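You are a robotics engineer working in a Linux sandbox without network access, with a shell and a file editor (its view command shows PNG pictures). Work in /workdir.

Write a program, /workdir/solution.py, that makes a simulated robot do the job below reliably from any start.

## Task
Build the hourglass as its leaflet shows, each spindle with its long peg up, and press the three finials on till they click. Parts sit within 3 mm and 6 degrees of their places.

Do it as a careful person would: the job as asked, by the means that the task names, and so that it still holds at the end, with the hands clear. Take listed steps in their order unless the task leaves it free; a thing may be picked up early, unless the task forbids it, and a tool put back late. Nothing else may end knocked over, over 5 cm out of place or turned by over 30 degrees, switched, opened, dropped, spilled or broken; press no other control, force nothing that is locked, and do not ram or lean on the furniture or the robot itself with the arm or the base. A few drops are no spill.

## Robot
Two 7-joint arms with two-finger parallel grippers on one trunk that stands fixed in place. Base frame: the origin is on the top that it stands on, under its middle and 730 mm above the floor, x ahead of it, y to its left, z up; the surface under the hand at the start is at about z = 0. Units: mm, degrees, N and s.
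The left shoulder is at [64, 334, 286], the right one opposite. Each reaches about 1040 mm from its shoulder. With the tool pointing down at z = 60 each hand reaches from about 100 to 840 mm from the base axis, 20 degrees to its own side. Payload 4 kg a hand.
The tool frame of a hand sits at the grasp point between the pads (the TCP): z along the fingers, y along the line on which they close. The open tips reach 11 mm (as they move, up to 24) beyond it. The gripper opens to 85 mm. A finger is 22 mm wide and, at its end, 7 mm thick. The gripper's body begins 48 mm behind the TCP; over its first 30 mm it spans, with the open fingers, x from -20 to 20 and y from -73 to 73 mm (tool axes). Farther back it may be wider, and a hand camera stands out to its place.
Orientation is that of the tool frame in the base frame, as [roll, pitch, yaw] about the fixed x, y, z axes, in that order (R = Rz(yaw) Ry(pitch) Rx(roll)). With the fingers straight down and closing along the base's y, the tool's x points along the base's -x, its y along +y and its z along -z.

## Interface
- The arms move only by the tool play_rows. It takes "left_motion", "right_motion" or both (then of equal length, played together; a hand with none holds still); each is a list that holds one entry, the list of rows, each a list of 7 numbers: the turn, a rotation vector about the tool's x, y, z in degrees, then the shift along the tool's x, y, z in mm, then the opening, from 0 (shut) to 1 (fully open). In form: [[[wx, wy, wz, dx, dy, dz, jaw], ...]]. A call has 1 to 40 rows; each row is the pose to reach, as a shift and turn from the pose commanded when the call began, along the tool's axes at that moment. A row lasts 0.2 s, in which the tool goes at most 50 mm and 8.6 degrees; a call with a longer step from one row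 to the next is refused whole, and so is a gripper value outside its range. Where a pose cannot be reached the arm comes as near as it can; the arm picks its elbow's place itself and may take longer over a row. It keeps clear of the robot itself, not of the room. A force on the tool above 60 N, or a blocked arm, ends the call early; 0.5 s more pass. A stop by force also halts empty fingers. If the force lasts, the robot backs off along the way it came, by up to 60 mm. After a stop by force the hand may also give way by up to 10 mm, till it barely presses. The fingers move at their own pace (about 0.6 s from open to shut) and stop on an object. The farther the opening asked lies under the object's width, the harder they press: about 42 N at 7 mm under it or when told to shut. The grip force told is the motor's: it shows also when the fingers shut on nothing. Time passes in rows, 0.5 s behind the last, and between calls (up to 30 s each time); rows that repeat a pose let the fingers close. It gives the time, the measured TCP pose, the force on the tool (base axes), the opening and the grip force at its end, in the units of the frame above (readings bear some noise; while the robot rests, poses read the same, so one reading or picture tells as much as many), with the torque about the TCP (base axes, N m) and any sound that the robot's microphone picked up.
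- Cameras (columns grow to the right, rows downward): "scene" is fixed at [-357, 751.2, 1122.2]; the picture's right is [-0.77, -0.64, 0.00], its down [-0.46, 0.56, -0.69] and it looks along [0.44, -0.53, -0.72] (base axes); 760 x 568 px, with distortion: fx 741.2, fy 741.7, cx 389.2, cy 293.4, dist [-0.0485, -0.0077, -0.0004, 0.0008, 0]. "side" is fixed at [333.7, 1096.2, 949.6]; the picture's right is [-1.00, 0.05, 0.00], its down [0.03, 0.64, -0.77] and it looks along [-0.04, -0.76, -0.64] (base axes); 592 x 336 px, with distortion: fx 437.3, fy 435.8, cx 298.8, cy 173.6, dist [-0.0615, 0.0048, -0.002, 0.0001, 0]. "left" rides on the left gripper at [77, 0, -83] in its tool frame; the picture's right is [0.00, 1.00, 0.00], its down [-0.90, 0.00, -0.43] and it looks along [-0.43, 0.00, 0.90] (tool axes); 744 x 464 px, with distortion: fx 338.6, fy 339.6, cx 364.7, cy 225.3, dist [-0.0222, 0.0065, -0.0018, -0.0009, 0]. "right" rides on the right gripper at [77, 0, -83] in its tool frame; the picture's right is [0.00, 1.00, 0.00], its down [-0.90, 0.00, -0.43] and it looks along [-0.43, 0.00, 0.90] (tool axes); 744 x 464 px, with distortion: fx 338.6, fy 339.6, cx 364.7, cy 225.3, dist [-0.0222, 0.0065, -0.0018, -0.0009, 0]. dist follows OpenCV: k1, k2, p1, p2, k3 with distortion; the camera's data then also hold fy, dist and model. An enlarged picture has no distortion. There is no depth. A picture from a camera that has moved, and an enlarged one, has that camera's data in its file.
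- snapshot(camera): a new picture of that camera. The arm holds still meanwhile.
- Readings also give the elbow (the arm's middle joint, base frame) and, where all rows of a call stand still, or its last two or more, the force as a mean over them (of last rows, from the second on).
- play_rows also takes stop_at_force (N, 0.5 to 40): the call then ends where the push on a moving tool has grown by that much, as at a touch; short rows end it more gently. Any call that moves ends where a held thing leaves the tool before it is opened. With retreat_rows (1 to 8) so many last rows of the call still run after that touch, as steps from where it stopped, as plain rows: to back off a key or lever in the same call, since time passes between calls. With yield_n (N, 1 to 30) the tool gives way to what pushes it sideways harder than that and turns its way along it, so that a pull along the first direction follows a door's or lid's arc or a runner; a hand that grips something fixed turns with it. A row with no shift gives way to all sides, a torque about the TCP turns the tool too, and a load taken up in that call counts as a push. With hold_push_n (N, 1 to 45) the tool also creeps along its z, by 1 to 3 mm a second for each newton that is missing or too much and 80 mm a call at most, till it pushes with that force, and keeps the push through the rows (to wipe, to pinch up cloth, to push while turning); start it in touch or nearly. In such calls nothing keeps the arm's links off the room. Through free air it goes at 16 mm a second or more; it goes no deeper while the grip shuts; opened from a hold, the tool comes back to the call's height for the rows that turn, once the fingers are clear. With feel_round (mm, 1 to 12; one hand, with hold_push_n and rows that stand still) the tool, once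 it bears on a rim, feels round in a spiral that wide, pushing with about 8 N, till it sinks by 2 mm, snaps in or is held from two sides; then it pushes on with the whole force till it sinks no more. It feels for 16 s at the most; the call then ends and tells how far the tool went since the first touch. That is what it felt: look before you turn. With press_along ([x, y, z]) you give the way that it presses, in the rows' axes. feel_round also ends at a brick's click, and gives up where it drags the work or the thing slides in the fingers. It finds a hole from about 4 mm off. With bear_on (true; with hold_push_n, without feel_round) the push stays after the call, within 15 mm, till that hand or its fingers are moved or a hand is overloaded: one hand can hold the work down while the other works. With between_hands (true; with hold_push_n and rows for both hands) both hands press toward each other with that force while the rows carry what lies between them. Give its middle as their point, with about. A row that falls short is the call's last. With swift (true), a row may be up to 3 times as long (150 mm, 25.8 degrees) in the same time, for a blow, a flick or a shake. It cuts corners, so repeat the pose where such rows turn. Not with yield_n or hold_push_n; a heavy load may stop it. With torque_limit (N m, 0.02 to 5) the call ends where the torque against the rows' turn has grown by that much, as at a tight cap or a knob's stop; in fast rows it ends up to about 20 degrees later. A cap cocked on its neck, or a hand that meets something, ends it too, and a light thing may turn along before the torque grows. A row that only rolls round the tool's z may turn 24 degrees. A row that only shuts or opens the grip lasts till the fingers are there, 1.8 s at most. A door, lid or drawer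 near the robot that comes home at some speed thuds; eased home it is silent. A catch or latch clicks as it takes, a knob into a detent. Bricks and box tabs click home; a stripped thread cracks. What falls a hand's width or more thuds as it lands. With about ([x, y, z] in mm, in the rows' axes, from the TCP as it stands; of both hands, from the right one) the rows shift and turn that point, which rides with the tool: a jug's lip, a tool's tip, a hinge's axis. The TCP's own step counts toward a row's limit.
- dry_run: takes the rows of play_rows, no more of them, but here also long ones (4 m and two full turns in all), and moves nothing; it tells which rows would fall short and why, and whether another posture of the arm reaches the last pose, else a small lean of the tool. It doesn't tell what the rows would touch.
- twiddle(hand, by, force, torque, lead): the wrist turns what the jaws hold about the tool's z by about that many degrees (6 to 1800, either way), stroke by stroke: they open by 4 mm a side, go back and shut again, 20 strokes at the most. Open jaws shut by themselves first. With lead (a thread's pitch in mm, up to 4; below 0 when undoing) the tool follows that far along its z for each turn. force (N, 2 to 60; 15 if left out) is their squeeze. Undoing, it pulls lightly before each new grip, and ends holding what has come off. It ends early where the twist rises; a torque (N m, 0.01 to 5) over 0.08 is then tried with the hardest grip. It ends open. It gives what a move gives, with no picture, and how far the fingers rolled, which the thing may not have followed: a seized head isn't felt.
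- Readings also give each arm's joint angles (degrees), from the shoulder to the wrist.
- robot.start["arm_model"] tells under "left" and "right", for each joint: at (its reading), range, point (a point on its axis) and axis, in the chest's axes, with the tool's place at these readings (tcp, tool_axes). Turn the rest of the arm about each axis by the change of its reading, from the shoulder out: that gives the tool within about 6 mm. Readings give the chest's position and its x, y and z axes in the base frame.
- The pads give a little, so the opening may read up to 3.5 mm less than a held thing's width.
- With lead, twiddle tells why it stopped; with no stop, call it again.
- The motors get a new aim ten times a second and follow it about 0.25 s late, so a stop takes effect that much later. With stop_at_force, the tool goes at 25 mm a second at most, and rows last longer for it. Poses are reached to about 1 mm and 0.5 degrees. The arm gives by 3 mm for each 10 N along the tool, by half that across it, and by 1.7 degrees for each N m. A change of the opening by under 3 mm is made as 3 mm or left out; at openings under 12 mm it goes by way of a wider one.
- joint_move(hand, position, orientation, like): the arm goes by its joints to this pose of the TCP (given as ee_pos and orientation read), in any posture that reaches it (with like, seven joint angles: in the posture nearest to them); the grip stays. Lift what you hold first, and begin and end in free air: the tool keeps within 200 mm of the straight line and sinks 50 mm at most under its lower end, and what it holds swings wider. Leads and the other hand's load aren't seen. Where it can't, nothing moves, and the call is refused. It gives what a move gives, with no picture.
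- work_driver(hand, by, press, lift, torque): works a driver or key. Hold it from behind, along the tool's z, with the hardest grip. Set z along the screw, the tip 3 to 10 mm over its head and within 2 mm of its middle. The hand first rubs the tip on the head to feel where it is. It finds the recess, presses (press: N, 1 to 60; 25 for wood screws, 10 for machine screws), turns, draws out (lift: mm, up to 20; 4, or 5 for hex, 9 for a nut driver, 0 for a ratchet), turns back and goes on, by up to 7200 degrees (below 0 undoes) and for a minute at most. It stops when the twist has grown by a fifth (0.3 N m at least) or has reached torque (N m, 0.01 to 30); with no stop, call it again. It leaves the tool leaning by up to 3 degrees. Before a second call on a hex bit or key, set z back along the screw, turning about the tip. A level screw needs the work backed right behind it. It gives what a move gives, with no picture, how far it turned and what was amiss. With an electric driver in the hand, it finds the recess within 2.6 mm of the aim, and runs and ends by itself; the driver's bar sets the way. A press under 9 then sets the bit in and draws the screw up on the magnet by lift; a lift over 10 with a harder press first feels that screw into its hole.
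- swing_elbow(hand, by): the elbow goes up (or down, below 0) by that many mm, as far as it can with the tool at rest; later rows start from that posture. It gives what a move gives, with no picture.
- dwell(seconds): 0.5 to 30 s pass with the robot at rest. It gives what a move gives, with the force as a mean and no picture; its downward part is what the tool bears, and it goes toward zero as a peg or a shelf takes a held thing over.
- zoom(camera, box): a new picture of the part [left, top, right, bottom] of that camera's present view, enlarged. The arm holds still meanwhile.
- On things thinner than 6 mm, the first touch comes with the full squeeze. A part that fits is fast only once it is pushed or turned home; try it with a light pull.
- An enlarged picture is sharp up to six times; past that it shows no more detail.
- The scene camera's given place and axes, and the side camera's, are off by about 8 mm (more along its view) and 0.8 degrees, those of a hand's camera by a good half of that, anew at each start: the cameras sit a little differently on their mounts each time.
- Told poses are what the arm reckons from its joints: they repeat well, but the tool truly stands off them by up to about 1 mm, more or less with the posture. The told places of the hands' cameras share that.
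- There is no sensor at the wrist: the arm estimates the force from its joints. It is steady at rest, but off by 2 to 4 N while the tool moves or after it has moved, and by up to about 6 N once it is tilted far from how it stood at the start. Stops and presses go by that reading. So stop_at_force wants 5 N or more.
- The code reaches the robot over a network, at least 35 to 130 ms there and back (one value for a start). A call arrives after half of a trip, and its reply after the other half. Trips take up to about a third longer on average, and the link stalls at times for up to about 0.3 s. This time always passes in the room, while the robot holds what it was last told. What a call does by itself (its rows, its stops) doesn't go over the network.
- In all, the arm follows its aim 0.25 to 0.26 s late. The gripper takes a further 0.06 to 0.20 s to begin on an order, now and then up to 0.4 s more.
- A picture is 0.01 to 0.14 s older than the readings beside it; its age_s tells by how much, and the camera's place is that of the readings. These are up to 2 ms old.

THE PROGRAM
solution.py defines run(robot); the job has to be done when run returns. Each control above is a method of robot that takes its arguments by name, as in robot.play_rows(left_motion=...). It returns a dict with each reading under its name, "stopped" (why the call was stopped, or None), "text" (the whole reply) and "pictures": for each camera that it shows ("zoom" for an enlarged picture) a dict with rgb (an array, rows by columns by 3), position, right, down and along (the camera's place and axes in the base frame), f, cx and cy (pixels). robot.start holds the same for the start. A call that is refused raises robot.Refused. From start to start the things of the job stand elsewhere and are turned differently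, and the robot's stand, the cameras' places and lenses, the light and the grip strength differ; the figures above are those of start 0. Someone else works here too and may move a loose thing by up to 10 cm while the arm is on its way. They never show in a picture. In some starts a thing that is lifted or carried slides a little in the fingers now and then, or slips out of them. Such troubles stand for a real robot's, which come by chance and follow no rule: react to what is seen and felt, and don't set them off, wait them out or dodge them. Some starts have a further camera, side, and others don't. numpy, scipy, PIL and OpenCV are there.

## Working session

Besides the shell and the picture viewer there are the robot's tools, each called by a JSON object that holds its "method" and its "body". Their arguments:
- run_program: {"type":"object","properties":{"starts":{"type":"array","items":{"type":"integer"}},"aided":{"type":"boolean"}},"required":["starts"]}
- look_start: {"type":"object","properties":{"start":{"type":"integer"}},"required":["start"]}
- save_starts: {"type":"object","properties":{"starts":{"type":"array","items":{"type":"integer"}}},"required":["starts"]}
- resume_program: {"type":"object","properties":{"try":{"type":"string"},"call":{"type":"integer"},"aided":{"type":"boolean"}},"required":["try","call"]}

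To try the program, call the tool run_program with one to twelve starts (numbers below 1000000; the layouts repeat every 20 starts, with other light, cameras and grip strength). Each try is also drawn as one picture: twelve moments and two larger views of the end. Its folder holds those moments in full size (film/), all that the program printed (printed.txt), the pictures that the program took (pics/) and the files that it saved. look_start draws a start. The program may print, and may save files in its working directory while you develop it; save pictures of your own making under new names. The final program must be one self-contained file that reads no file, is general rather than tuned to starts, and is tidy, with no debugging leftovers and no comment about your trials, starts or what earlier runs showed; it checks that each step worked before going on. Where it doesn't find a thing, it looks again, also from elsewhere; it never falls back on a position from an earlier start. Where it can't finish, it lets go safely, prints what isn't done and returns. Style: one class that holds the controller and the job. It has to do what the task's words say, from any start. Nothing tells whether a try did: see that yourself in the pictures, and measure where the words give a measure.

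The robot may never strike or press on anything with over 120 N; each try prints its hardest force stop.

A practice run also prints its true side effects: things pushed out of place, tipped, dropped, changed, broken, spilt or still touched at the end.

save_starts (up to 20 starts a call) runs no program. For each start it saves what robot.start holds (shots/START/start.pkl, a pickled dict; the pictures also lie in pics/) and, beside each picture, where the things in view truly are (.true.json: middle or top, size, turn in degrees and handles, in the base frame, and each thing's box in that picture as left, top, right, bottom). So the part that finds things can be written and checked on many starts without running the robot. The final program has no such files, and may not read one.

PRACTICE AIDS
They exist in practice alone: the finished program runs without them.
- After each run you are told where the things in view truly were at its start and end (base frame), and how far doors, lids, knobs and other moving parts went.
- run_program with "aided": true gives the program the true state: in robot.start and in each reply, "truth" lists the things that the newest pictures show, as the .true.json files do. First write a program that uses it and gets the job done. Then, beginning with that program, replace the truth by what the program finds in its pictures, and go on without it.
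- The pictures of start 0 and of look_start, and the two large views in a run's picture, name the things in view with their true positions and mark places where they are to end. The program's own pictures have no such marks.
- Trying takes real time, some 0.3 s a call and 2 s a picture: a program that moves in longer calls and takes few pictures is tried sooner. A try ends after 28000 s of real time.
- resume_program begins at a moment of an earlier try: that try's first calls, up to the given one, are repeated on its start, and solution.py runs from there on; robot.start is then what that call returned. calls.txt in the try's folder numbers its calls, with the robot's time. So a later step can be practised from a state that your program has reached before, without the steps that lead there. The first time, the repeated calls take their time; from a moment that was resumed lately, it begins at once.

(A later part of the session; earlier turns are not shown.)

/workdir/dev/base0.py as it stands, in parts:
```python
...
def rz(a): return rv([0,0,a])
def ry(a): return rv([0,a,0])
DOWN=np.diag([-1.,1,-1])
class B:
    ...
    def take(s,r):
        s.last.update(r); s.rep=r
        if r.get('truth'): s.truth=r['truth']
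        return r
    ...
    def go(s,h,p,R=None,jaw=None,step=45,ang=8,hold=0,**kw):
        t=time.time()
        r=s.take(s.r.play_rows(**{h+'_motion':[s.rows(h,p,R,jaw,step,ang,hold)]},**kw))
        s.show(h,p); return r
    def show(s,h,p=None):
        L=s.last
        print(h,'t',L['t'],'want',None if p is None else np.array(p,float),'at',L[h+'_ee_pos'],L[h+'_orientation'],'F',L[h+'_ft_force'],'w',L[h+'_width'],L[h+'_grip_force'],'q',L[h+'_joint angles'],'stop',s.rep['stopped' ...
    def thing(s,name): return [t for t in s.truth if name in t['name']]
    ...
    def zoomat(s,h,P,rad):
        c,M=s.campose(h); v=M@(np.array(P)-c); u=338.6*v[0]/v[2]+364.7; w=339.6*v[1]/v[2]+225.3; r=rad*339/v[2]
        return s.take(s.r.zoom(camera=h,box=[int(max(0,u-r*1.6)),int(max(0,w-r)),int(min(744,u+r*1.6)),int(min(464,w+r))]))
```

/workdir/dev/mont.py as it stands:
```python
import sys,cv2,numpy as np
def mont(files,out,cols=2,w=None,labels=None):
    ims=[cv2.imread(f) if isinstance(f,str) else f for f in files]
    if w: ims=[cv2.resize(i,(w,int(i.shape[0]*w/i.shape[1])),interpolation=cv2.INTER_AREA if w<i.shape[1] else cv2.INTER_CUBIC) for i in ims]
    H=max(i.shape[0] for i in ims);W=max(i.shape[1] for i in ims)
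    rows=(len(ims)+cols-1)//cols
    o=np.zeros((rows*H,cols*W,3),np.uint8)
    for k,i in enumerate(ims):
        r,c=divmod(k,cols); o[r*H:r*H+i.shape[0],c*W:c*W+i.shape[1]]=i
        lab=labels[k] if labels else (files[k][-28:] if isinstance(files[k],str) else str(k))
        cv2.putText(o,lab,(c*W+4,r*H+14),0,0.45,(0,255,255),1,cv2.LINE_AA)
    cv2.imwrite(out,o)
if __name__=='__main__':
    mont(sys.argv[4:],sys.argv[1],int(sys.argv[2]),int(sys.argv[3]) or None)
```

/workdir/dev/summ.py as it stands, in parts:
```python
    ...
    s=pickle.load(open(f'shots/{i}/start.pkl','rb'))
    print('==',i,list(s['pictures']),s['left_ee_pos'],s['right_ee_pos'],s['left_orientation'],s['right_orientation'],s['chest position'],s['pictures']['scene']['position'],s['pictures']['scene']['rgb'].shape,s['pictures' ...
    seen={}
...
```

View /workdir/v/a.png

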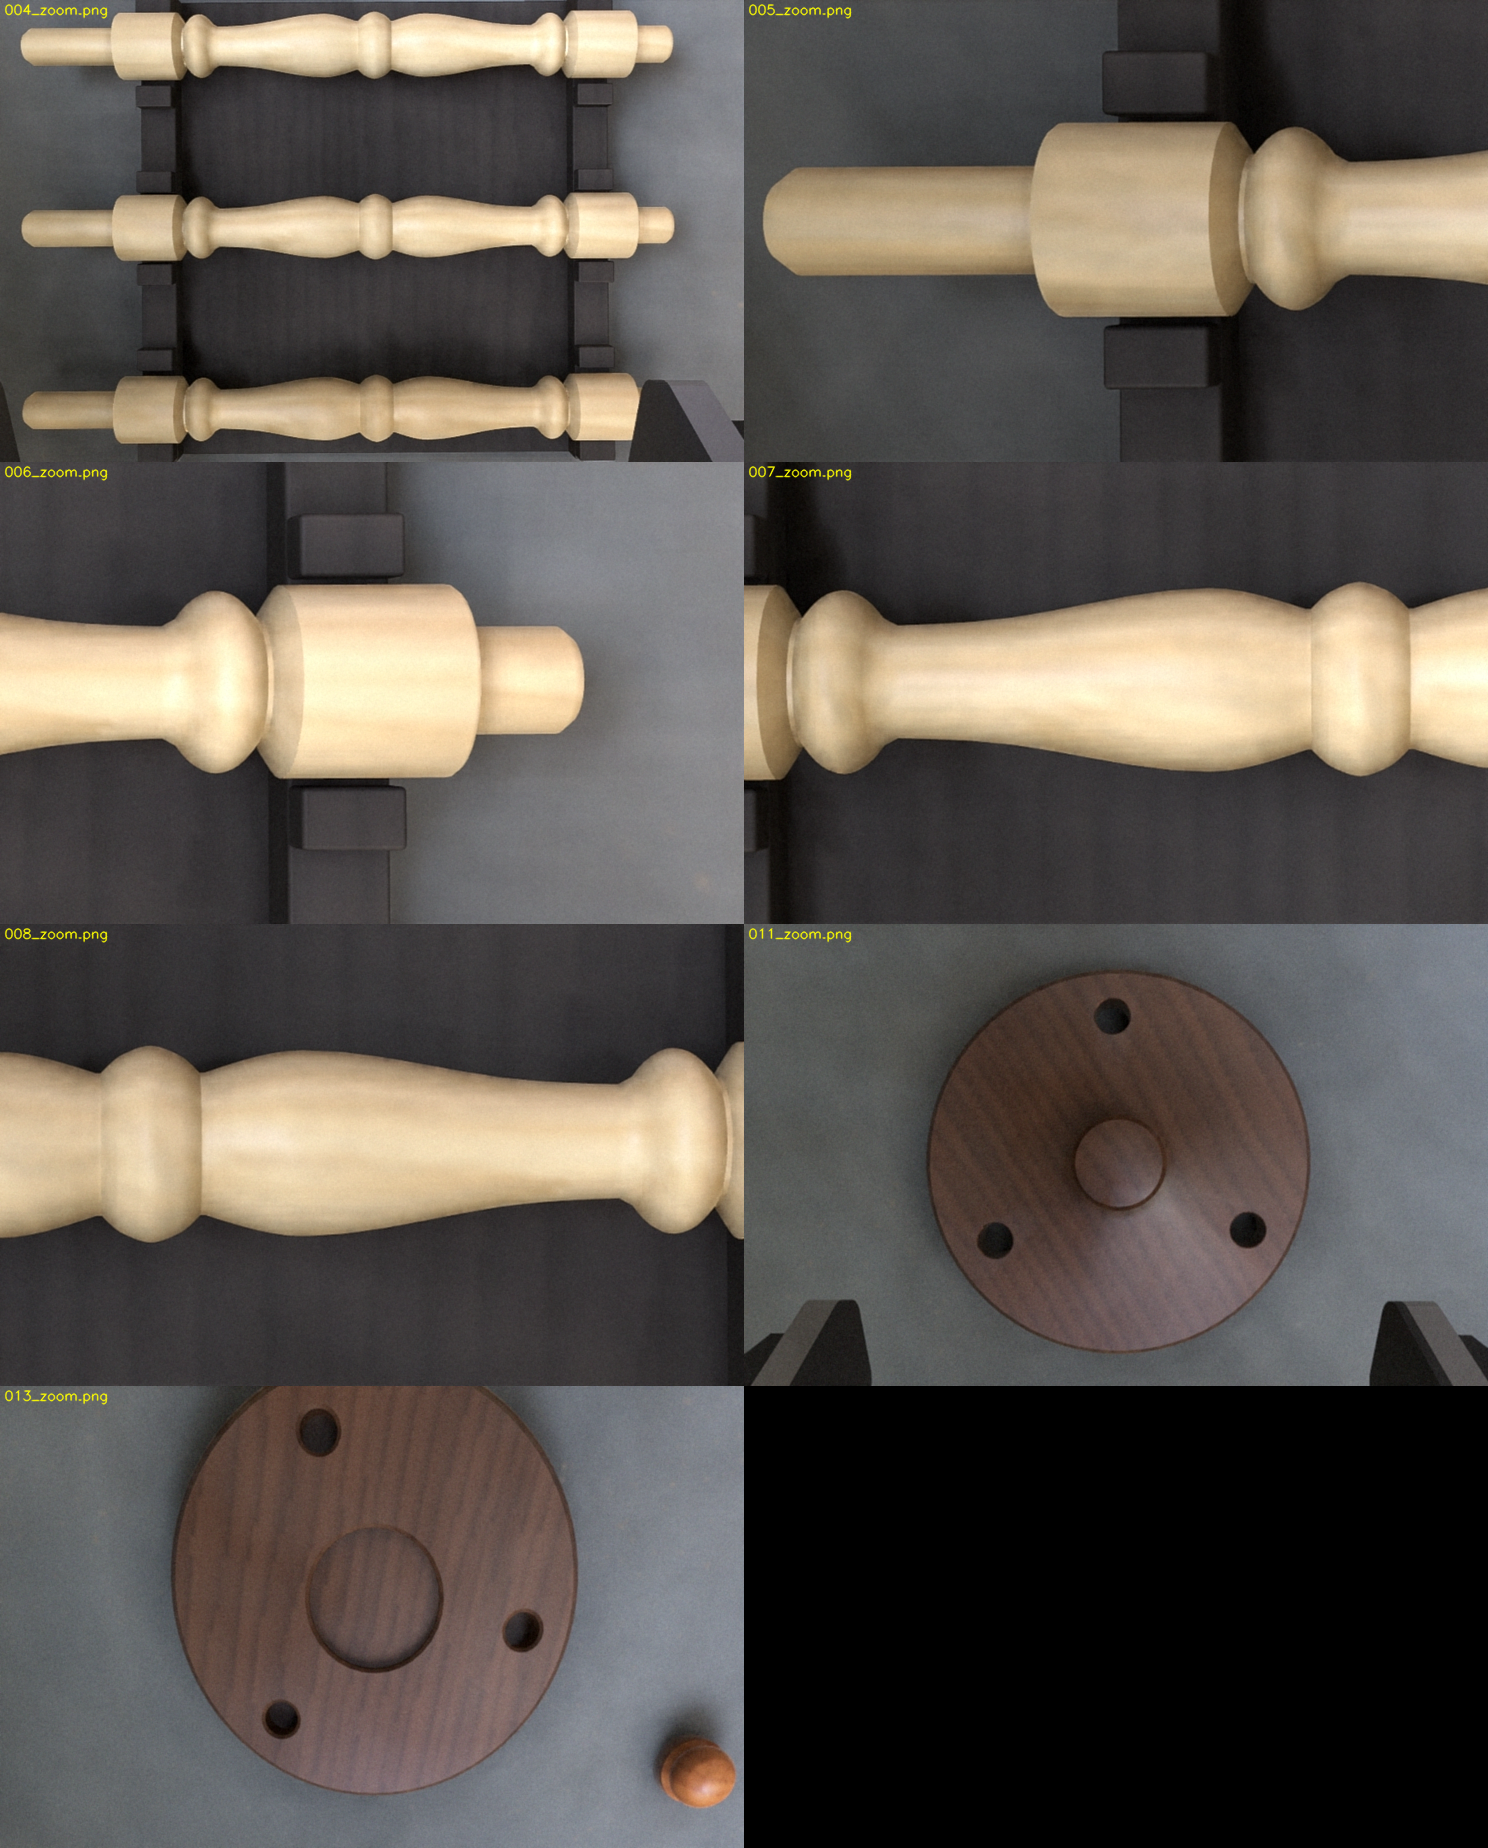

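```bash
cd /workdir; cat > dev/geo.py <<'E'
import json,numpy as np,cv2
np.set_printoptions(precision=2,suppress=True,linewidth=170)
class Cam:
    def __init__(s,d,rgb=None):
        s.p=np.array(d['position'],float); M=np.array([d['right'],d['down'],d['along']],float)
        u,_,v=np.linalg.svd(M); s.M=u@v
        s.K=np.array([[d['f'],0,d['cx']],[0,d.get('fy',d['f']),d['cy']],[0,0,1]]); s.dist=np.array(d.get('dist',[0]*5),float); s.rgb=rgb
    def proj(s,P):
        v=(np.atleast_2d(P)-s.p)@s.M.T
        return cv2.projectPoints(v.reshape(-1,1,3),np.zeros(3),np.zeros(3),s.K,s.dist)[0].reshape(-1,2)
    def ray(s,uv):
        n=cv2.undistortPoints(np.array(uv,float).reshape(-1,1,2),s.K,s.dist).reshape(-1,2)
        return np.c_[n,np.ones(len(n))]@s.M
    def onz(s,uv,z):
        r=s.ray(uv); return s.p+r*((z-s.p[2])/r[:,2])[:,None]
def load(path):
    path=path.replace('.png','')
    return Cam(json.load(open(path+'.json')),cv2.imread(path+'.png')[:,:,::-1].copy())
def ortho(c,o,ex,ey,xr,yr,res):
    xs=np.arange(*xr,res);ys=np.arange(*yr,res)
    X,Y=np.meshgrid(xs,ys);P=np.array(o)+X[...,None]*np.array(ex)+Y[...,None]*np.array(ey)
    uv=c.proj(P.reshape(-1,3)).reshape(*X.shape,2).astype(np.float32)
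    return cv2.remap(c.rgb,uv[...,0],uv[...,1],cv2.INTER_CUBIC),xs,ys
E
cat > dev/m1.py <<'E'
import sys; sys.path.insert(0,'dev')
from geo import *
d='runs/003_start0/pics/'
a=np.radians(-32); ex=np.array([np.cos(a),np.sin(a),0]); ey=np.array([-ex[1],ex[0],0])
prof={}
for n in ['005','007','008','006']:
    c=load(d+n+'_zoom')
    im,xs,ys=ortho(c,[429,225,21],ex,ey,(-95,95),(-16,16),0.1)
    m=(im[...,0].astype(int)-im[...,2])>22
    w=m.sum(0)*0.1
    print(n,c.p,c.K[0,0],[(round(x,1),round(v,1)) for x,v in zip(xs[::10],w[::10]) if v>0], xs[w>0][[0,-1]])
from scipy.optimize import least_squares
c=load(d+'011_zoom');print(c.p)
im,xs,ys=ortho(c,[343,-102,18],[1,0,0],[0,1,0],(-70,70),(-70,70),0.15)
c=load(d+'013_zoom');print(c.p)
im2,xs,ys=ortho(c,[153,-100,22],[1,0,0],[0,1,0],(-70,70),(-70,70),0.15)
cv2.imwrite('v/a.png',np.clip(np.hstack([im,im2])[:,:,::-1]*1.8,0,255))
E
python3 dev/m1.py | sed 's/np.float64//g'
```

```text
005 [429.8 224.7 250. ] 2404.7 [((30.0), (12.8)), ((31.0), (12.4)), ((32.0), (12.2)), ((33.0), (11.9)), ((34.0), (11.8)), ((35.0), (11.5)), ((36.0), (11.4)), ((37.0), (11.2)), ((38.0), (11.2)), ((39.0), (11.0)), ((40.0), (10.9)), ((41.0), (10.8)), ((42.0), (10.8)), ((43.0), (10.8)), ((44.0), (11.9)), ((45.0), (13.8)), ((46.0), (15.8)), ((47.0), (17.0)), ((48.0), (17.5)), ((49.0), (17.2)), ((50.0), (16.4)), ((51.0), (14.8)), ((52.0), (12.6)), ((53.0), (15.5)), ((54.0), (18.2)), ((55.0), (18.5)), ((56.0), (18.6)), ((57.0), (18.5)), ((58.0), (18.5)), ((59.0), (18.5)), ((60.0), (18.5)), ((61.0), (18.5)), ((62.0), (18.5)), ((63.0), (18.5)), ((64.0), (18.5)), ((65.0), (18.5)), ((66.0), (18.5)), ((67.0), (18.5)), ((68.0), (18.5)), ((69.0), (18.5)), ((70.0), (18.5)), ((71.0), (17.8)), ((72.0), (15.7)), ((73.0), (10.5)), ((74.0), (10.3)), ((75.0), (10.3)),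 ((76.0), (10.3)), ((77.0), (10.3)), ((78.0), (10.4)), ((79.0), (10.4)), ((80.0), (10.4)), ((81.0), (10.4)), ((82.0), (10.4)), ((83.0), (10.4)), ((84.0), (10.4)), ((85.0), (10.4)), ((86.0), (10.4)), ((87.0), (10.4)), ((88.0), (10.4)), ((89.0), (10.4)), ((90.0), (10.4)), ((91.0), (10.4)), ((92.0), (10.4)), ((93.0), (10.4)), ((94.0), (10.4))] [29.8 94.9]
007 [429.8 224.6 250.1] 2407.8 [((-13.0), (16.8)), ((-12.0), (16.0)), ((-11.0), (16.2)), ((-10.0), (15.8)), ((-9.0), (15.3)), ((-8.0), (14.6)), ((-7.0), (14.0)), ((-6.0), (13.5)), ((-5.0), (14.7)), ((-4.0), (16.5)), ((-3.0), (17.4)), ((-2.0), (18.2)), ((-1.0), (18.5)), ((-0.0), (18.2)), ((1.0), (17.4)), ((2.0), (16.4)), ((3.0), (14.8)), ((4.0), (13.5)), ((5.0), (14.0)), ((6.0), (14.7)), ((7.0), (15.3)), ((8.0), (15.9)), ((9.0), (16.3)), ((10.0), (16.8)), ((11.0), (17.1)), ((12.0), (17.3)), ((13.0), (17.5)), ((14.0), (17.5)), ((15.0), (17.3)), ((16.0), (17.3)), ((17.0), (17.1)), ((18.0), (16.9)), ((19.0), (16.6)), ((20.0), (16.3)), ((21.0), (16.1)), ((22.0), (15.7)), ((23.0), (15.4)), ((24.0), (15.0)), ((25.0), (14.6)), ((26.0), (14.2)), ((27.0), (13.8)), ((28.0), (13.5)), ((29.0), (13.2)), ((30.0), (12.8)), ((31.0), (12.5)), ((32.0), (12.2)), ((33.0), (12.0)), ((34.0), (11.8)), ((35.0), (11.6)), ((36.0), (11.4)), ((37.0), (11.2)), ((38.0), (11.2)), ((39.0), (11.0)), ((40.0), (11.0)), ((41.0), (10.9)), ((42.0), (10.8)), ((43.0), (10.8)), ((44.0), (11.8)), ((45.0), (13.9)), ((46.0), (15.8)), ((47.0), (16.9)), ((48.0), (17.6)), ((49.0), (17.3)), ((50.0), (16.4)), ((51.0), (14.9)), ((52.0), (12.6)), ((53.0), (15.4)), ((54.0), (18.1)), ((55.0), (18.7)), ((56.0), (18.6)), ((57.0), (18.5))] [-13.2  57.6]
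008 [429.8 224.6 250.1] 2441.0 [((-56.0), (18.2)), ((-55.0), (15.8)), ((-54.0), (12.8)), ((-53.0), (14.7)), ((-52.0), (16.3)), ((-51.0), (17.2)), ((-50.0), (17.5)), ((-49.0), (17.0)), ((-48.0), (15.9)), ((-47.0), (14.0)), ((-46.0), (11.9)), ((-45.0), (10.9)), ((-44.0), (10.9)), ((-43.0), (10.9)), ((-42.0), (10.9)), ((-41.0), (11.0)), ((-40.0), (11.1)), ((-39.0), (11.2)), ((-38.0), (11.4)), ((-37.0), (11.6)), ((-36.0), (11.7)), ((-35.0), (12.0)), ((-34.0), (12.1)), ((-33.0), (12.4)), ((-32.0), (12.8)), ((-31.0), (13.2)), ((-30.0), (13.4)), ((-29.0), (13.8)), ((-28.0), (14.2)), ((-27.0), (14.6)), ((-26.0), (15.0)), ((-25.0), (15.4)), ((-24.0), (15.6)), ((-23.0), (16.0)), ((-22.0), (16.2)), ((-21.0), (16.6)), ((-20.0), (16.8)), ((-19.0), (17.1)), ((-18.0), (17.2)), ((-17.0), (17.3)), ((-16.0), (17.4)), ((-15.0), (17.4)), ((-14.0), (17.4)), ((-13.0), (17.0)), ((-12.0), (16.8)), ((-11.0), (16.3)), ((-10.0), (15.8)), ((-9.0), (15.2)), ((-8.0), (14.6)), ((-7.0), (14.0)), ((-6.0), (13.4)), ((-5.0), (14.8)), ((-4.0), (16.4)), ((-3.0), (17.4)), ((-2.0), (18.2)), ((-1.0), (18.5)), ((-0.0), (18.1)), ((1.0), (17.3)), ((2.0), (16.3)), ((3.0), (14.7)), ((4.0), (13.5)), ((5.0), (14.0)), ((6.0), (14.7)), ((7.0), (15.3)), ((8.0), (15.8)), ((9.0), (16.3)), ((10.0), (16.7)), ((11.0), (17.1)), ((12.0), (17.3)), ((13.0), (17.5))] [-56.7  13.1]
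006 [429.8 224.7 250. ] 2398.4 [((-85.0), (5.6)), ((-84.0), (8.5)), ((-83.0), (10.1)), ((-82.0), (10.3)), ((-81.0), (10.3)), ((-80.0), (10.3)), ((-79.0), (10.3)), ((-78.0), (10.3)), ((-77.0), (10.4)), ((-76.0), (10.4)), ((-75.0), (11.0)), ((-74.0), (15.8)), ((-73.0), (17.8)), ((-72.0), (18.5)), ((-71.0), (18.5)), ((-70.0), (18.5)), ((-69.0), (18.6)), ((-68.0), (18.6)), ((-67.0), (18.6)), ((-66.0), (18.6)), ((-65.0), (18.6)), ((-64.0), (18.6)), ((-63.0), (18.6)), ((-62.0), (18.6)), ((-61.0), (18.6)), ((-60.0), (18.6)), ((-59.0), (18.6)), ((-58.0), (18.6)), ((-57.0), (18.5)), ((-56.0), (18.2)), ((-55.0), (15.6)), ((-54.0), (12.8)), ((-53.0), (14.8)), ((-52.0), (16.4)), ((-51.0), (17.2)), ((-50.0), (17.4)), ((-49.0), (17.0)), ((-48.0), (15.8)), ((-47.0), (13.9)), ((-46.0), (11.9)), ((-45.0), (10.8)), ((-44.0), (10.8)), ((-43.0), (10.9)), ((-42.0), (10.9)), ((-41.0), (11.1)), ((-40.0), (11.1)), ((-39.0), (11.3)), ((-38.0), (11.3)), ((-37.0), (11.5)), ((-36.0), (11.7)), ((-35.0), (11.9)), ((-34.0), (12.2)), ((-33.0), (12.5)), ((-32.0), (12.9)), ((-31.0), (13.1)), ((-30.0), (13.5))] [-85.4 -29.6]
[ 342.  -101.7  235.5]
[144.7 -99.5 252. ][ WARN:0@5.933] global loadsave.cpp:1063 imwrite_ Unsupported depth image for selected encoder is fallbacked to CV_8U.
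```

```bash
cd /workdir; cat dev/base0.py > solution.py; cat >> solution.py <<'E'
def run(robot):
    b=B(robot)
    T={t['name']:t for t in b.truth}
    # horizontal looks with the right hand; camera below the tool
    def side(h,c,az,dist,z,pitch=0):
        d=rz(az)@[1,0,0]
        R=rz(az)@ry(-90+25.5+pitch+0)@rz(180)@DOWN
        R=rz(az)@ry(-90-25.5+pitch+51)@DOWN
        cam=np.array([c[0],c[1],z])-d*dist
        return cam-R@[77,0,-83],R
    for name,az,dist,z,pitch,rad,zc in [('sand glass',-20,230,90,5,85,72),('knobbed hourglass top',25,230,75,15,45,16),('hourglass foot',10,230,75,15,45,11)]:
        pass
    for cam in('scene','side'):
        p=robot.start['pictures'][cam]; M=np.array([p['right'],p['down'],p['along']])
        for t in b.truth:
            if 'leaflet' in t['name'] or 'spindle' in t['name'] or 'bowl' in t['name']: continue
            v=M@(np.array(t['centre'])-p['position']); u=p['f']*v[0]/v[2]+p['cx']; w=p['f']*v[1]/v[2]+p['cy']; r=max(t['size'])*.62*p['f']/v[2]
            if cam=='scene':
                try: robot.zoom(camera=cam,box=[int(u-r*1.33),int(w-r),int(u+r*1.33),int(w+r)]); print(t['name'])
                except Exception as e: print(e)
E
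```

```text
(no output)
```

View /workdir/v/a.png

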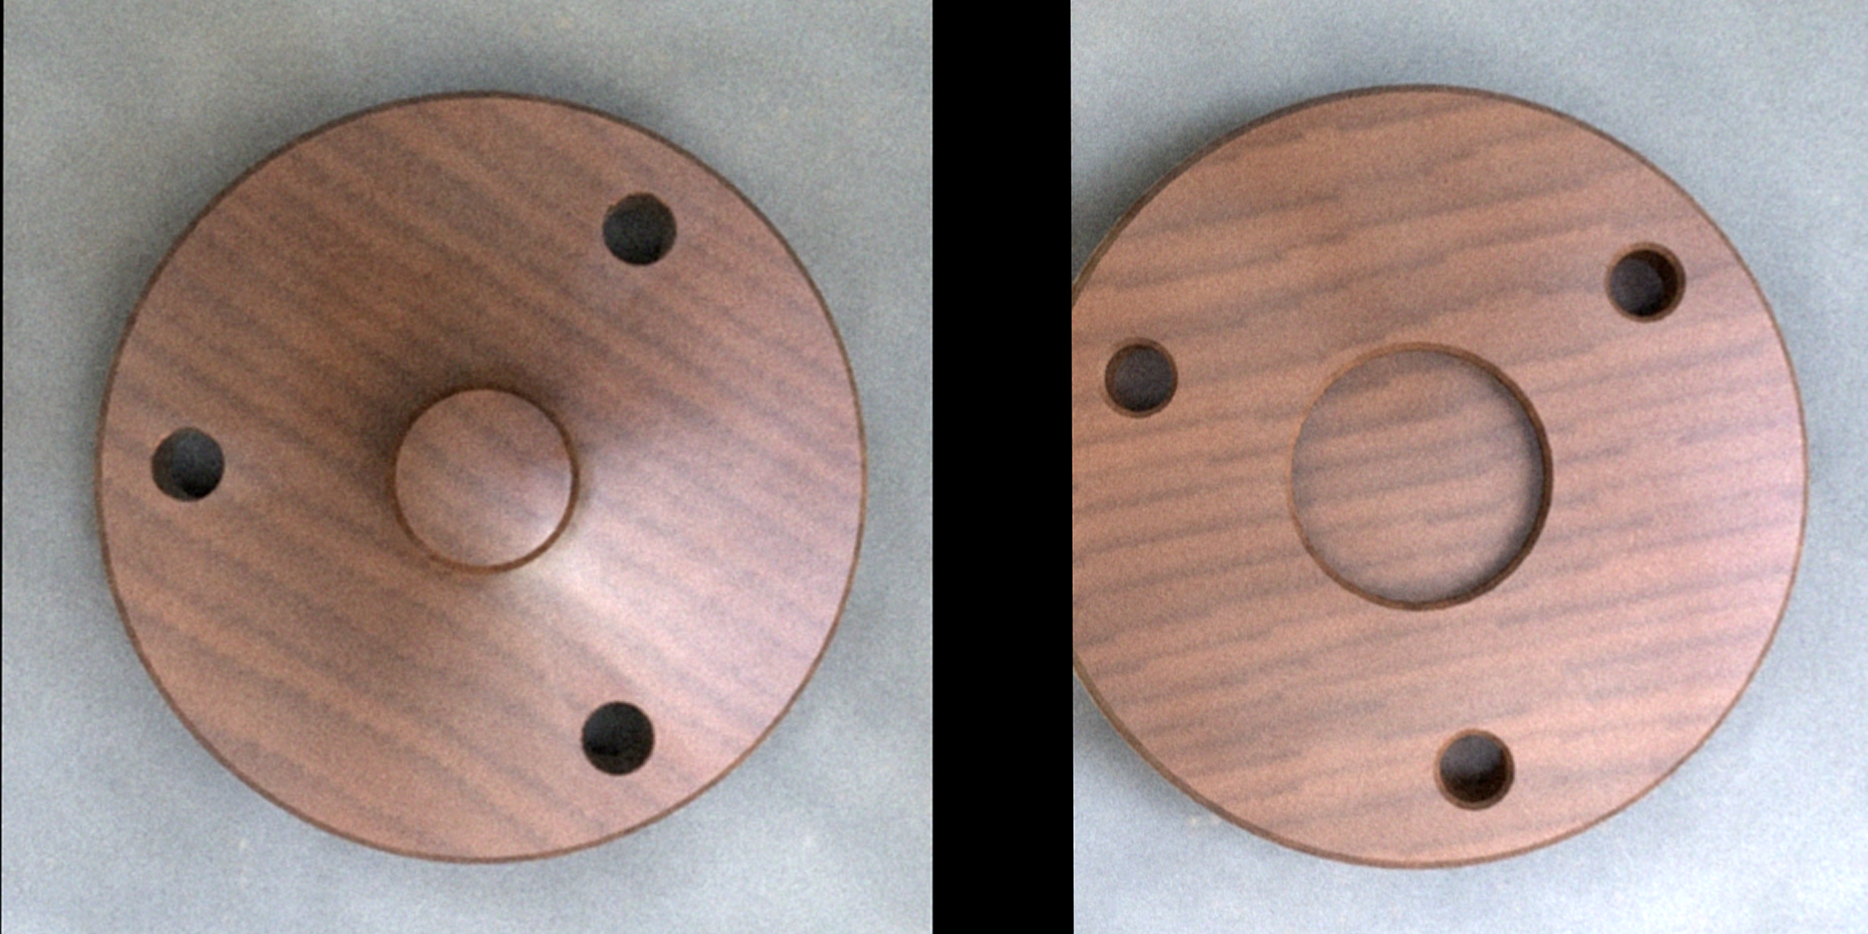

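```bash
cd /workdir; cat > dev/kin.py <<'E'
class Kin:
    def __init__(s,m,chest):
        P=np.array(m['point'])+chest; A=np.array(m['axis']); s.A=A/np.linalg.norm(A,axis=1)[:,None]; s.P=P
        s.at=np.array(m['at']); s.lim=np.array(m['range']); s.tcp=np.array(m['tcp'])+chest
        u,_,v=np.linalg.svd(np.array(m['tool_axes']).T); s.Rt=u@v
    def fk(s,q):
        q=np.atleast_2d(q); n=len(q); R=np.tile(np.eye(3),(n,1,1)); t=np.zeros((n,3)); P=[];A=[]
        for j in range(7):
            P.append(R@s.P[j]+t); A.append(R@s.A[j])
            r=Ro.from_rotvec(np.radians(q[:,j]-s.at[j])[:,None]*s.A[j]).as_matrix()
            t=np.einsum('nij,nj->ni',R,s.P[j]-r@s.P[j])+t; R=R@r
        return R@s.tcp+t,R@s.Rt,np.stack(P,1),np.stack(A,1)
    def ik(s,p,R,q,it=60):
        q=np.array(np.atleast_2d(q),float)
        for _ in range(it):
            x,M,P,A=s.fk(q)
            e=np.c_[p-x,300*Ro.from_matrix(R@M.transpose(0,2,1)).as_rotvec()]
            J=np.concatenate([np.cross(A,x[:,None]-P),300*A],2).transpose(0,2,1)
            d=np.degrees(np.einsum('nij,ni->nj',J,np.linalg.solve(J@J.transpose(0,2,1)+100*np.eye(6),e[...,None])[...,0]))
            d*=np.minimum(1,25/np.maximum(abs(d).max(1),1e-9))[:,None]
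            q=np.clip(q+d,s.lim[:,0]+3,s.lim[:,1]-3)
        return q,np.linalg.norm(e,axis=1)
def jmove(b,h,p,R):
    k=Kin(b.r.start['arm_model'][h],np.array([0,0,285.8])) if not hasattr(b,'kin') else b.kin[h]
    rng=np.random.default_rng(0); q0=np.array(b.last[h+'_joint angles'])
    seeds=rng.uniform(-1,1,(200,7))*[90,30,70,40,120,100,170]+[0,35,0,90,0,0,0]
    q,e=k.ik(np.array(p,float),R,seeds); q=q[e<.5]
    _,_,P,_=k.fk(q)
    c=-P[:,3,2]/5+abs(q-q0).sum(1)/10+np.maximum(0,25-np.minimum(q-k.lim[:,0],k.lim[:,1]-q)).sum(1)
    q=q[np.argmin(c)]
    r=b.take(b.r.joint_move(hand=h,position=[float(x) for x in p],orientation=[float(x) for x in Ro.from_matrix(R).as_euler('xyz',degrees=True)],like=[float(x) for x in q]))
    print('like',q); b.show(h,p); return r
def tool(z,x):
    z=np.array(z,float);z/=np.linalg.norm(z);x=np.array(x,float);x=x-z*(x@z);x/=np.linalg.norm(x)
    return np.c_[x,np.cross(z,x),z]
E
cat dev/base0.py dev/kin.py > solution.py; cat >> solution.py <<'E'
def run(robot):
    b=B(robot)
    # right hand hangs at a known place, left camera looks at it from the left side
    jmove(b,'right',[350,-200,300],DOWN)
    R=tool([0,-1,0],[0,0,1])@ry(25.5)
    jmove(b,'left',np.array([350,250,380])-R@[77,0,-83],R)
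    b.zoomat('left',[350,-200,420],190)
    b.go('right',[350,-200,300],rz(-90)@DOWN)
    b.zoomat('left',[350,-200,420],190)
    b.zoomat('left',[350,-200,330],80)
    b.go('right',[350,-200,300],rz(-90)@DOWN,jaw=18/85,hold=5)
    b.zoomat('left',[350,-200,330],80)
    b.go('right',[350,-200,300],rz(-90)@DOWN,jaw=0,hold=5)
    b.zoomat('left',[350,-200,330],80)
    b.go('right',[350,-200,300],rz(-90)@DOWN,jaw=45/85,hold=5)
    b.zoomat('left',[350,-200,330],80)
    b.go('right',[350,-200,300],DOWN,jaw=18/85)
    b.zoomat('left',[350,-200,330],80)
    b.go('right',[350,-300,330],DOWN)
    # low side view
    R=tool([0,-1,-.1],[0,0,1])@ry(25.5)
    R=tool([0,-1,-.25],[0,0,1])
    b.go('left',np.array([330,200,250]),R)
    b.go('left',np.array([330,120,60]),R)
    robot.snapshot(camera='left')
    for n,r in(('sand glass',85),('knobbed',45),('hourglass foot',45),('cork',25)):
        try: b.zoomat('left',b.thing(n)[0]['centre'],r)
        except Exception as e: print(n,e)
E
```

```text
(no output)
```

{"method": "run_program", "body": {"starts": [13], "aided": true}}

```text
start 13: the program crashed; ended at 2 s after 2 calls; force stops 0; side effects: none; picture: runs/004_start13/film.png
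truly, at the start (base frame, mm): hourglass foot middle [354.0, -126.0, 11.0], turned -70.0 degrees; cork seat middle [172.0, -230.0, 7.0], turned -96.0 degrees; sand glass middle [200.0, -296.0, 72.0], turned -100.0 degrees; knobbed hourglass top middle [389.0, -450.0, 16.0], turned 15.0 degrees; turned spindle middle [484.0, 168.0, 21.0], turned -79.0 degrees; turned spindle middle [493.0, 119.0, 21.0], turned -79.0 degrees; turned spindle middle [502.0, 70.0, 21.0], turned -79.0 degrees; acorn finial middle [201.0, -98.0, 13.0], turned -30.0 degrees; acorn finial middle [248.0, 258.0, 13.0], turned 129.0 degrees; acorn finial middle [211.0, 58.0, 13.0], turned -35.0 degrees; hourglass leaflet middle [605.0, -286.0, 133.0], turned -94.0 degrees; spindle cradle middle [485.0, 118.0, 9.0], turned -79.0 degrees
truly, at the end (base frame, mm): hourglass foot middle [354.0, -126.0, 11.0], turned -70.0 degrees; cork seat middle [172.0, -230.0, 7.0], turned -96.0 degrees; sand glass middle [200.0, -296.0, 72.0], turned -100.0 degrees; knobbed hourglass top middle [389.0, -450.0, 16.0], turned 15.0 degrees; turned spindle middle [484.0, 168.0, 21.0], turned -79.0 degrees; turned spindle middle [493.0, 119.0, 21.0], turned -79.0 degrees; turned spindle middle [502.0, 70.0, 21.0], turned -79.0 degrees; acorn finial middle [201.0, -98.0, 13.0], turned -30.0 degrees; acorn finial middle [248.0, 258.0, 13.0], turned 129.0 degrees; acorn finial middle [211.0, 58.0, 13.0], turned -35.0 degrees; spindle cradle middle [485.0, 118.0, 9.0], turned -79.0 degrees; hourglass leaflet middle [605.0, -286.0, 133.0], turned -94.0 degrees
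like [-41.71  14.03 -78.59 103.83  14.33  73.82 139.4 ]
right t 2.1 want [ 350. -200.  300.] at [349.7, -200.1, 300.0] [179.9, 0.1, 179.9] F [-0.1, -1.0, 0.1] w 85.1 0.1 q [-42.2, 14.0, -79.1, 104.0, 14.4, 73.7, 139.2] stop None [] []
Traceback (most recent call last):
  File "solution.py", line 81, in run
    jmove(b,'left',np.array([350,250,380])-R@[77,0,-83],R)
    ~~~~~^^^^^^^^^^^^^^^^^^^^^^^^^^^^^^^^^^^^^^^^^^^^^^^^^
  File "solution.py", line 71, in jmove
    r=b.take(b.r.joint_move(hand=h,position=[float(x) for x in p],orientation=[float(x) for x in Ro.from_matrix(R).as_euler('xyz',degrees=True)],like=[float(x) for x in q]))
             ~~~~~~~~~~~~~~^^^^^^^^^^^^^^^^^^^^^^^^^^^^^^^^^^^^^^^^^^^^^^^^^^^^^^^^^^^^^^^^^^^^^^^^^^^^^^^^^^^^^^^^^^^^^^^^^^^^^^^^^^^^^^^^^^^^^^^^^^^^^^^^^^^^^^^^^^^^^^^^^
Refused: it found no way there; nothing moved
```

```bash
cd /workdir; python3 - <<'E'
s=open('dev/kin.py').read()
a=s.index("    q=q[np.argmin(c)]"); b=s.index("def tool(")
s=s[:a]+'''    q=q[np.argmin(c)]
    print('like',q)
    def hop(qa,qb,depth=0):
        x,M,_,_=k.fk(qb)
        try: return b.take(b.r.joint_move(hand=h,position=[float(v) for v in x[0]],orientation=[float(v) for v in Ro.from_matrix(M[0]).as_euler('xyz',degrees=True)],like=[float(v) for v in qb]))
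        except b.r.Refused as e:
            print('refused',depth,e,k.fk(np.linspace(qa,qb,6))[0])
            if depth>1: raise
            hop(qa,(qa+qb)/2,depth+1); return hop((qa+qb)/2,qb,depth+1)
    r=hop(q0,q)
    b.show(h,p); return r
'''+s[b:]
open('dev/kin.py','w').write(s)
t=open('solution.py').read()
open('solution.py','w').write(open('dev/base0.py').read()+s+t[t.index('def run('):])
E
```

```text
(no output)
```

{"method": "run_program", "body": {"starts": [13], "aided": true}}

```text
start 13: the program ran to its end; ended at 30 s after 26 calls; force stops 0; side effects: none; picture: runs/005_start13/film.png
truly, at the start (base frame, mm): hourglass foot middle [354.0, -126.0, 11.0], turned -70.0 degrees; cork seat middle [172.0, -230.0, 7.0], turned -96.0 degrees; sand glass middle [200.0, -296.0, 72.0], turned -100.0 degrees; knobbed hourglass top middle [389.0, -450.0, 16.0], turned 15.0 degrees; turned spindle middle [484.0, 168.0, 21.0], turned -79.0 degrees; turned spindle middle [493.0, 119.0, 21.0], turned -79.0 degrees; turned spindle middle [502.0, 70.0, 21.0], turned -79.0 degrees; acorn finial middle [201.0, -98.0, 13.0], turned -30.0 degrees; acorn finial middle [248.0, 258.0, 13.0], turned 129.0 degrees; acorn finial middle [211.0, 58.0, 13.0], turned -35.0 degrees; hourglass leaflet middle [605.0, -286.0, 133.0], turned -94.0 degrees; spindle cradle middle [485.0, 118.0, 9.0], turned -79.0 degrees
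truly, at the end (base frame, mm): hourglass foot middle [354.0, -126.0, 11.0], turned -70.0 degrees; cork seat middle [172.0, -230.0, 7.0], turned -96.0 degrees; sand glass middle [200.0, -296.0, 72.0], turned -100.0 degrees; knobbed hourglass top middle [389.0, -450.0, 16.0], turned 15.0 degrees; turned spindle middle [484.0, 168.0, 21.0], turned -79.0 degrees; turned spindle middle [493.0, 119.0, 21.0], turned -79.0 degrees; turned spindle middle [502.0, 70.0, 21.0], turned -79.0 degrees; acorn finial middle [201.0, -98.0, 13.0], turned -30.0 degrees; acorn finial middle [248.0, 258.0, 13.0], turned 129.0 degrees; acorn finial middle [211.0, 58.0, 13.0], turned -35.0 degrees; spindle cradle middle [485.0, 118.0, 9.0], turned -79.0 degrees; hourglass leaflet middle [605.0, -286.0, 133.0], turned -94.0 degrees
 [-42.2, 14.0, -79.1, 104.0, 14.4, 73.7, 139.2] stop None [] []
like [-36.12  59.62 -24.49 131.62 111.55 -92.84   0.13]
refused 0 it found no way there; nothing moved [[439.91 133.91 290.2 ]
 [595.06 189.93 211.43]
 [662.15 191.98 160.92]
 [619.27 138.1  142.83]
 [488.93  92.5  202.11]
 [350.   141.94 346.23]]
refused 1 it found no way there; nothing moved [[654.55 169.16 145.41]
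 [619.27 138.1  142.83]
 [561.05 108.69 160.19]
 [488.93  92.5  202.11]
 [414.72 100.77 267.22]
 [350.   141.94 346.23]]
left t 13.1 want [350.   141.94 346.23] at [349.8, 142.7, 345.8] [0.0, -64.4, 89.9] F [0.7, 1.7, -1.1] w 85.1 0.1 q [-35.4, 59.4, -23.4, 131.5, 111.6, -93.8, 0.4] stop None [] []
right t 16.2 want [ 350. -200.  300.] at [350.1, -199.8, 299.5] [-180.0, 0.2, 89.9] F [0.8, -0.2, -0.1] w 85.1 0.0 q [-27.4, 7.0, -56.7, 104.0, 6.3, 72.4, 58.9] stop None [] ["right joints allow a turn about the tool's z of"]
right t 18.1 want [ 350. -200.  300.] at [349.8, -199.9, 300.4] [-180.0, 0.2, 90.0] F [-0.5, 0.6, -0.2] w 18.4 0.0 q [-27.5, 6.8, -56.7, 103.9, 6.2, 72.6, 59.1] stop None [] ["right joints allow a turn about the tool's z of"]
right t 20.1 want [ 350. -200.  300.] at [349.7, -200.0, 300.4] [179.9, -0.2, 90.0] F [-0.2, 0.0, 0.7] w 0.0 33.8 q [-28.1, 6.5, -56.6, 104.1, 5.5, 72.2, 60.0] stop None [] ["right joints allow a turn about the tool's z of"]
right t 22.0 want [ 350. -200.  300.] at [350.0, -200.2, 299.5] [180.0, 0.2, 90.0] F [-0.7, 0.0, -0.1] w 44.8 0.0 q [-27.4, 6.9, -56.6, 104.0, 6.3, 72.4, 59.0] stop None [] ["right joints allow a turn about the tool's z of"]
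right t 25.0 want [ 350. -200.  300.] at [350.5, -200.1, 300.0] [179.7, -0.2, -179.8] F [-0.1, -0.4, 0.4] w 17.6 0.1 q [-41.4, 13.9, -77.8, 103.8, 13.8, 73.7, 140.2] stop None [] ["right joints allow a turn about the tool's z of"]
right t 26.2 want [ 350. -300.  330.] at [350.0, -300.2, 330.6] [179.8, -0.1, -179.8] F [-0.3, -1.5, -0.7] w 17.6 0.0 q [-76.7, 15.9, -98.8, 102.8, 15.8, 80.1, 155.0] stop None [] ["right joints allow a turn about the tool's z of"]
left t 27.8 want [330. 200. 250.] at [330.0, 200.3, 250.0] [179.4, -75.9, -89.1] F [-1.9, -1.1, 0.1] w 85.1 0.0 q [-38.8, 35.5, -8.3, 130.6, 125.4, -79.8, -14.9] stop None [] ["left joints allow a turn about the tool's z of"]
left t 29.5 want [330. 120.  60.] at [330.0, 119.3, 60.6] [-179.9, -75.9, -90.2] F [-0.3, -0.8, 0.5] w 85.1 0.1 q [-28.7, 71.3, -12.2, 130.2, 105.8, -57.7, 17.1] stop None [] ["left joints allow a turn about the tool's z of"]
```

```bash
cd /workdir; cat > dev/m2.py <<'E'
import sys,glob; sys.path.insert(0,'dev')
from geo import *
from mont import mont
fs=sorted(glob.glob('runs/005_start13/pics/*zoom.png')); print([f[-12:] for f in fs])
def grid(im,xs,ys,st):
    im=np.clip((im/255.)**.6*255,0,255).astype(np.uint8)[:,:,::-1].copy(); res=xs[1]-xs[0]
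    for v in np.arange(np.ceil(xs[0]/st)*st,xs[-1],st):
        u=int(round((v-xs[0])/res)); im[::4,u]=(0,255,0); cv2.putText(im,str(int(v)),(u-10,im.shape[0]-4),0,.33,(0,0,255),1)
    for v in np.arange(np.ceil(ys[0]/st)*st,ys[-1],st):
        u=int(round((v-ys[0])/res)); im[u,::4]=(0,255,0); cv2.putText(im,str(int(v)),(1,u+3),0,.33,(0,0,255),1)
    return im
o=[]
for f in fs[:2]:
    c=load(f); o.append(grid(*ortho(c,[350,-200,300],[-1,0,0],[0,0,-1],(-130,130),(-300,40),.55),20))
for f in [fs[2],fs[3],fs[5],fs[6]]:
    c=load(f); o.append(grid(*ortho(c,[350,-200,300],[-1,0,0],[0,0,-1],(-75,75),(-100,35),.32),10))
a=np.hstack(o[:2]); 
b=np.vstack([np.hstack(o[2:4]),np.hstack(o[4:6])])
mont([a,b],'v/a.png',2)
o=[]
for f,P,xr,yr,res in zip(fs[7:],[(200,-296,0),(389,-450,0),(354,-126,0),(172,-230,0)],[35,65,65,25],[(-150,5),(-40,8),(-30,8),(-20,5)],[.2,.2,.2,.1]):
    c=load(f); d=np.array(P)-c.p; d[2]=0; d/=np.linalg.norm(d); print(c.p)
    o.append(grid(*ortho(c,P,[d[1],-d[0],0],[0,0,-1],(-xr,xr),yr,res),10 if xr>30 else 5))
W=np.zeros((800,1020,3),np.uint8)
W[:o[0].shape[0],:o[0].shape[1]]=o[0]; y=0
for i in o[1:]:
    W[y:y+i.shape[0],360:360+i.shape[1]]=i; y+=i.shape[0]+10
cv2.imwrite('v/b.png',W)
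E
python3 dev/m2.py
```

```text
['009_zoom.png', '011_zoom.png', '012_zoom.png', '015_zoom.png', '017_zoom.png', '019_zoom.png', '022_zoom.png', '027_zoom.png', '028_zoom.png', '029_zoom.png', '030_zoom.png']
[330.4 180.5 154.3]
[330.4 180.5 154.3]
[330.4 180.5 154.3]
[330.4 180.5 154.3]
```

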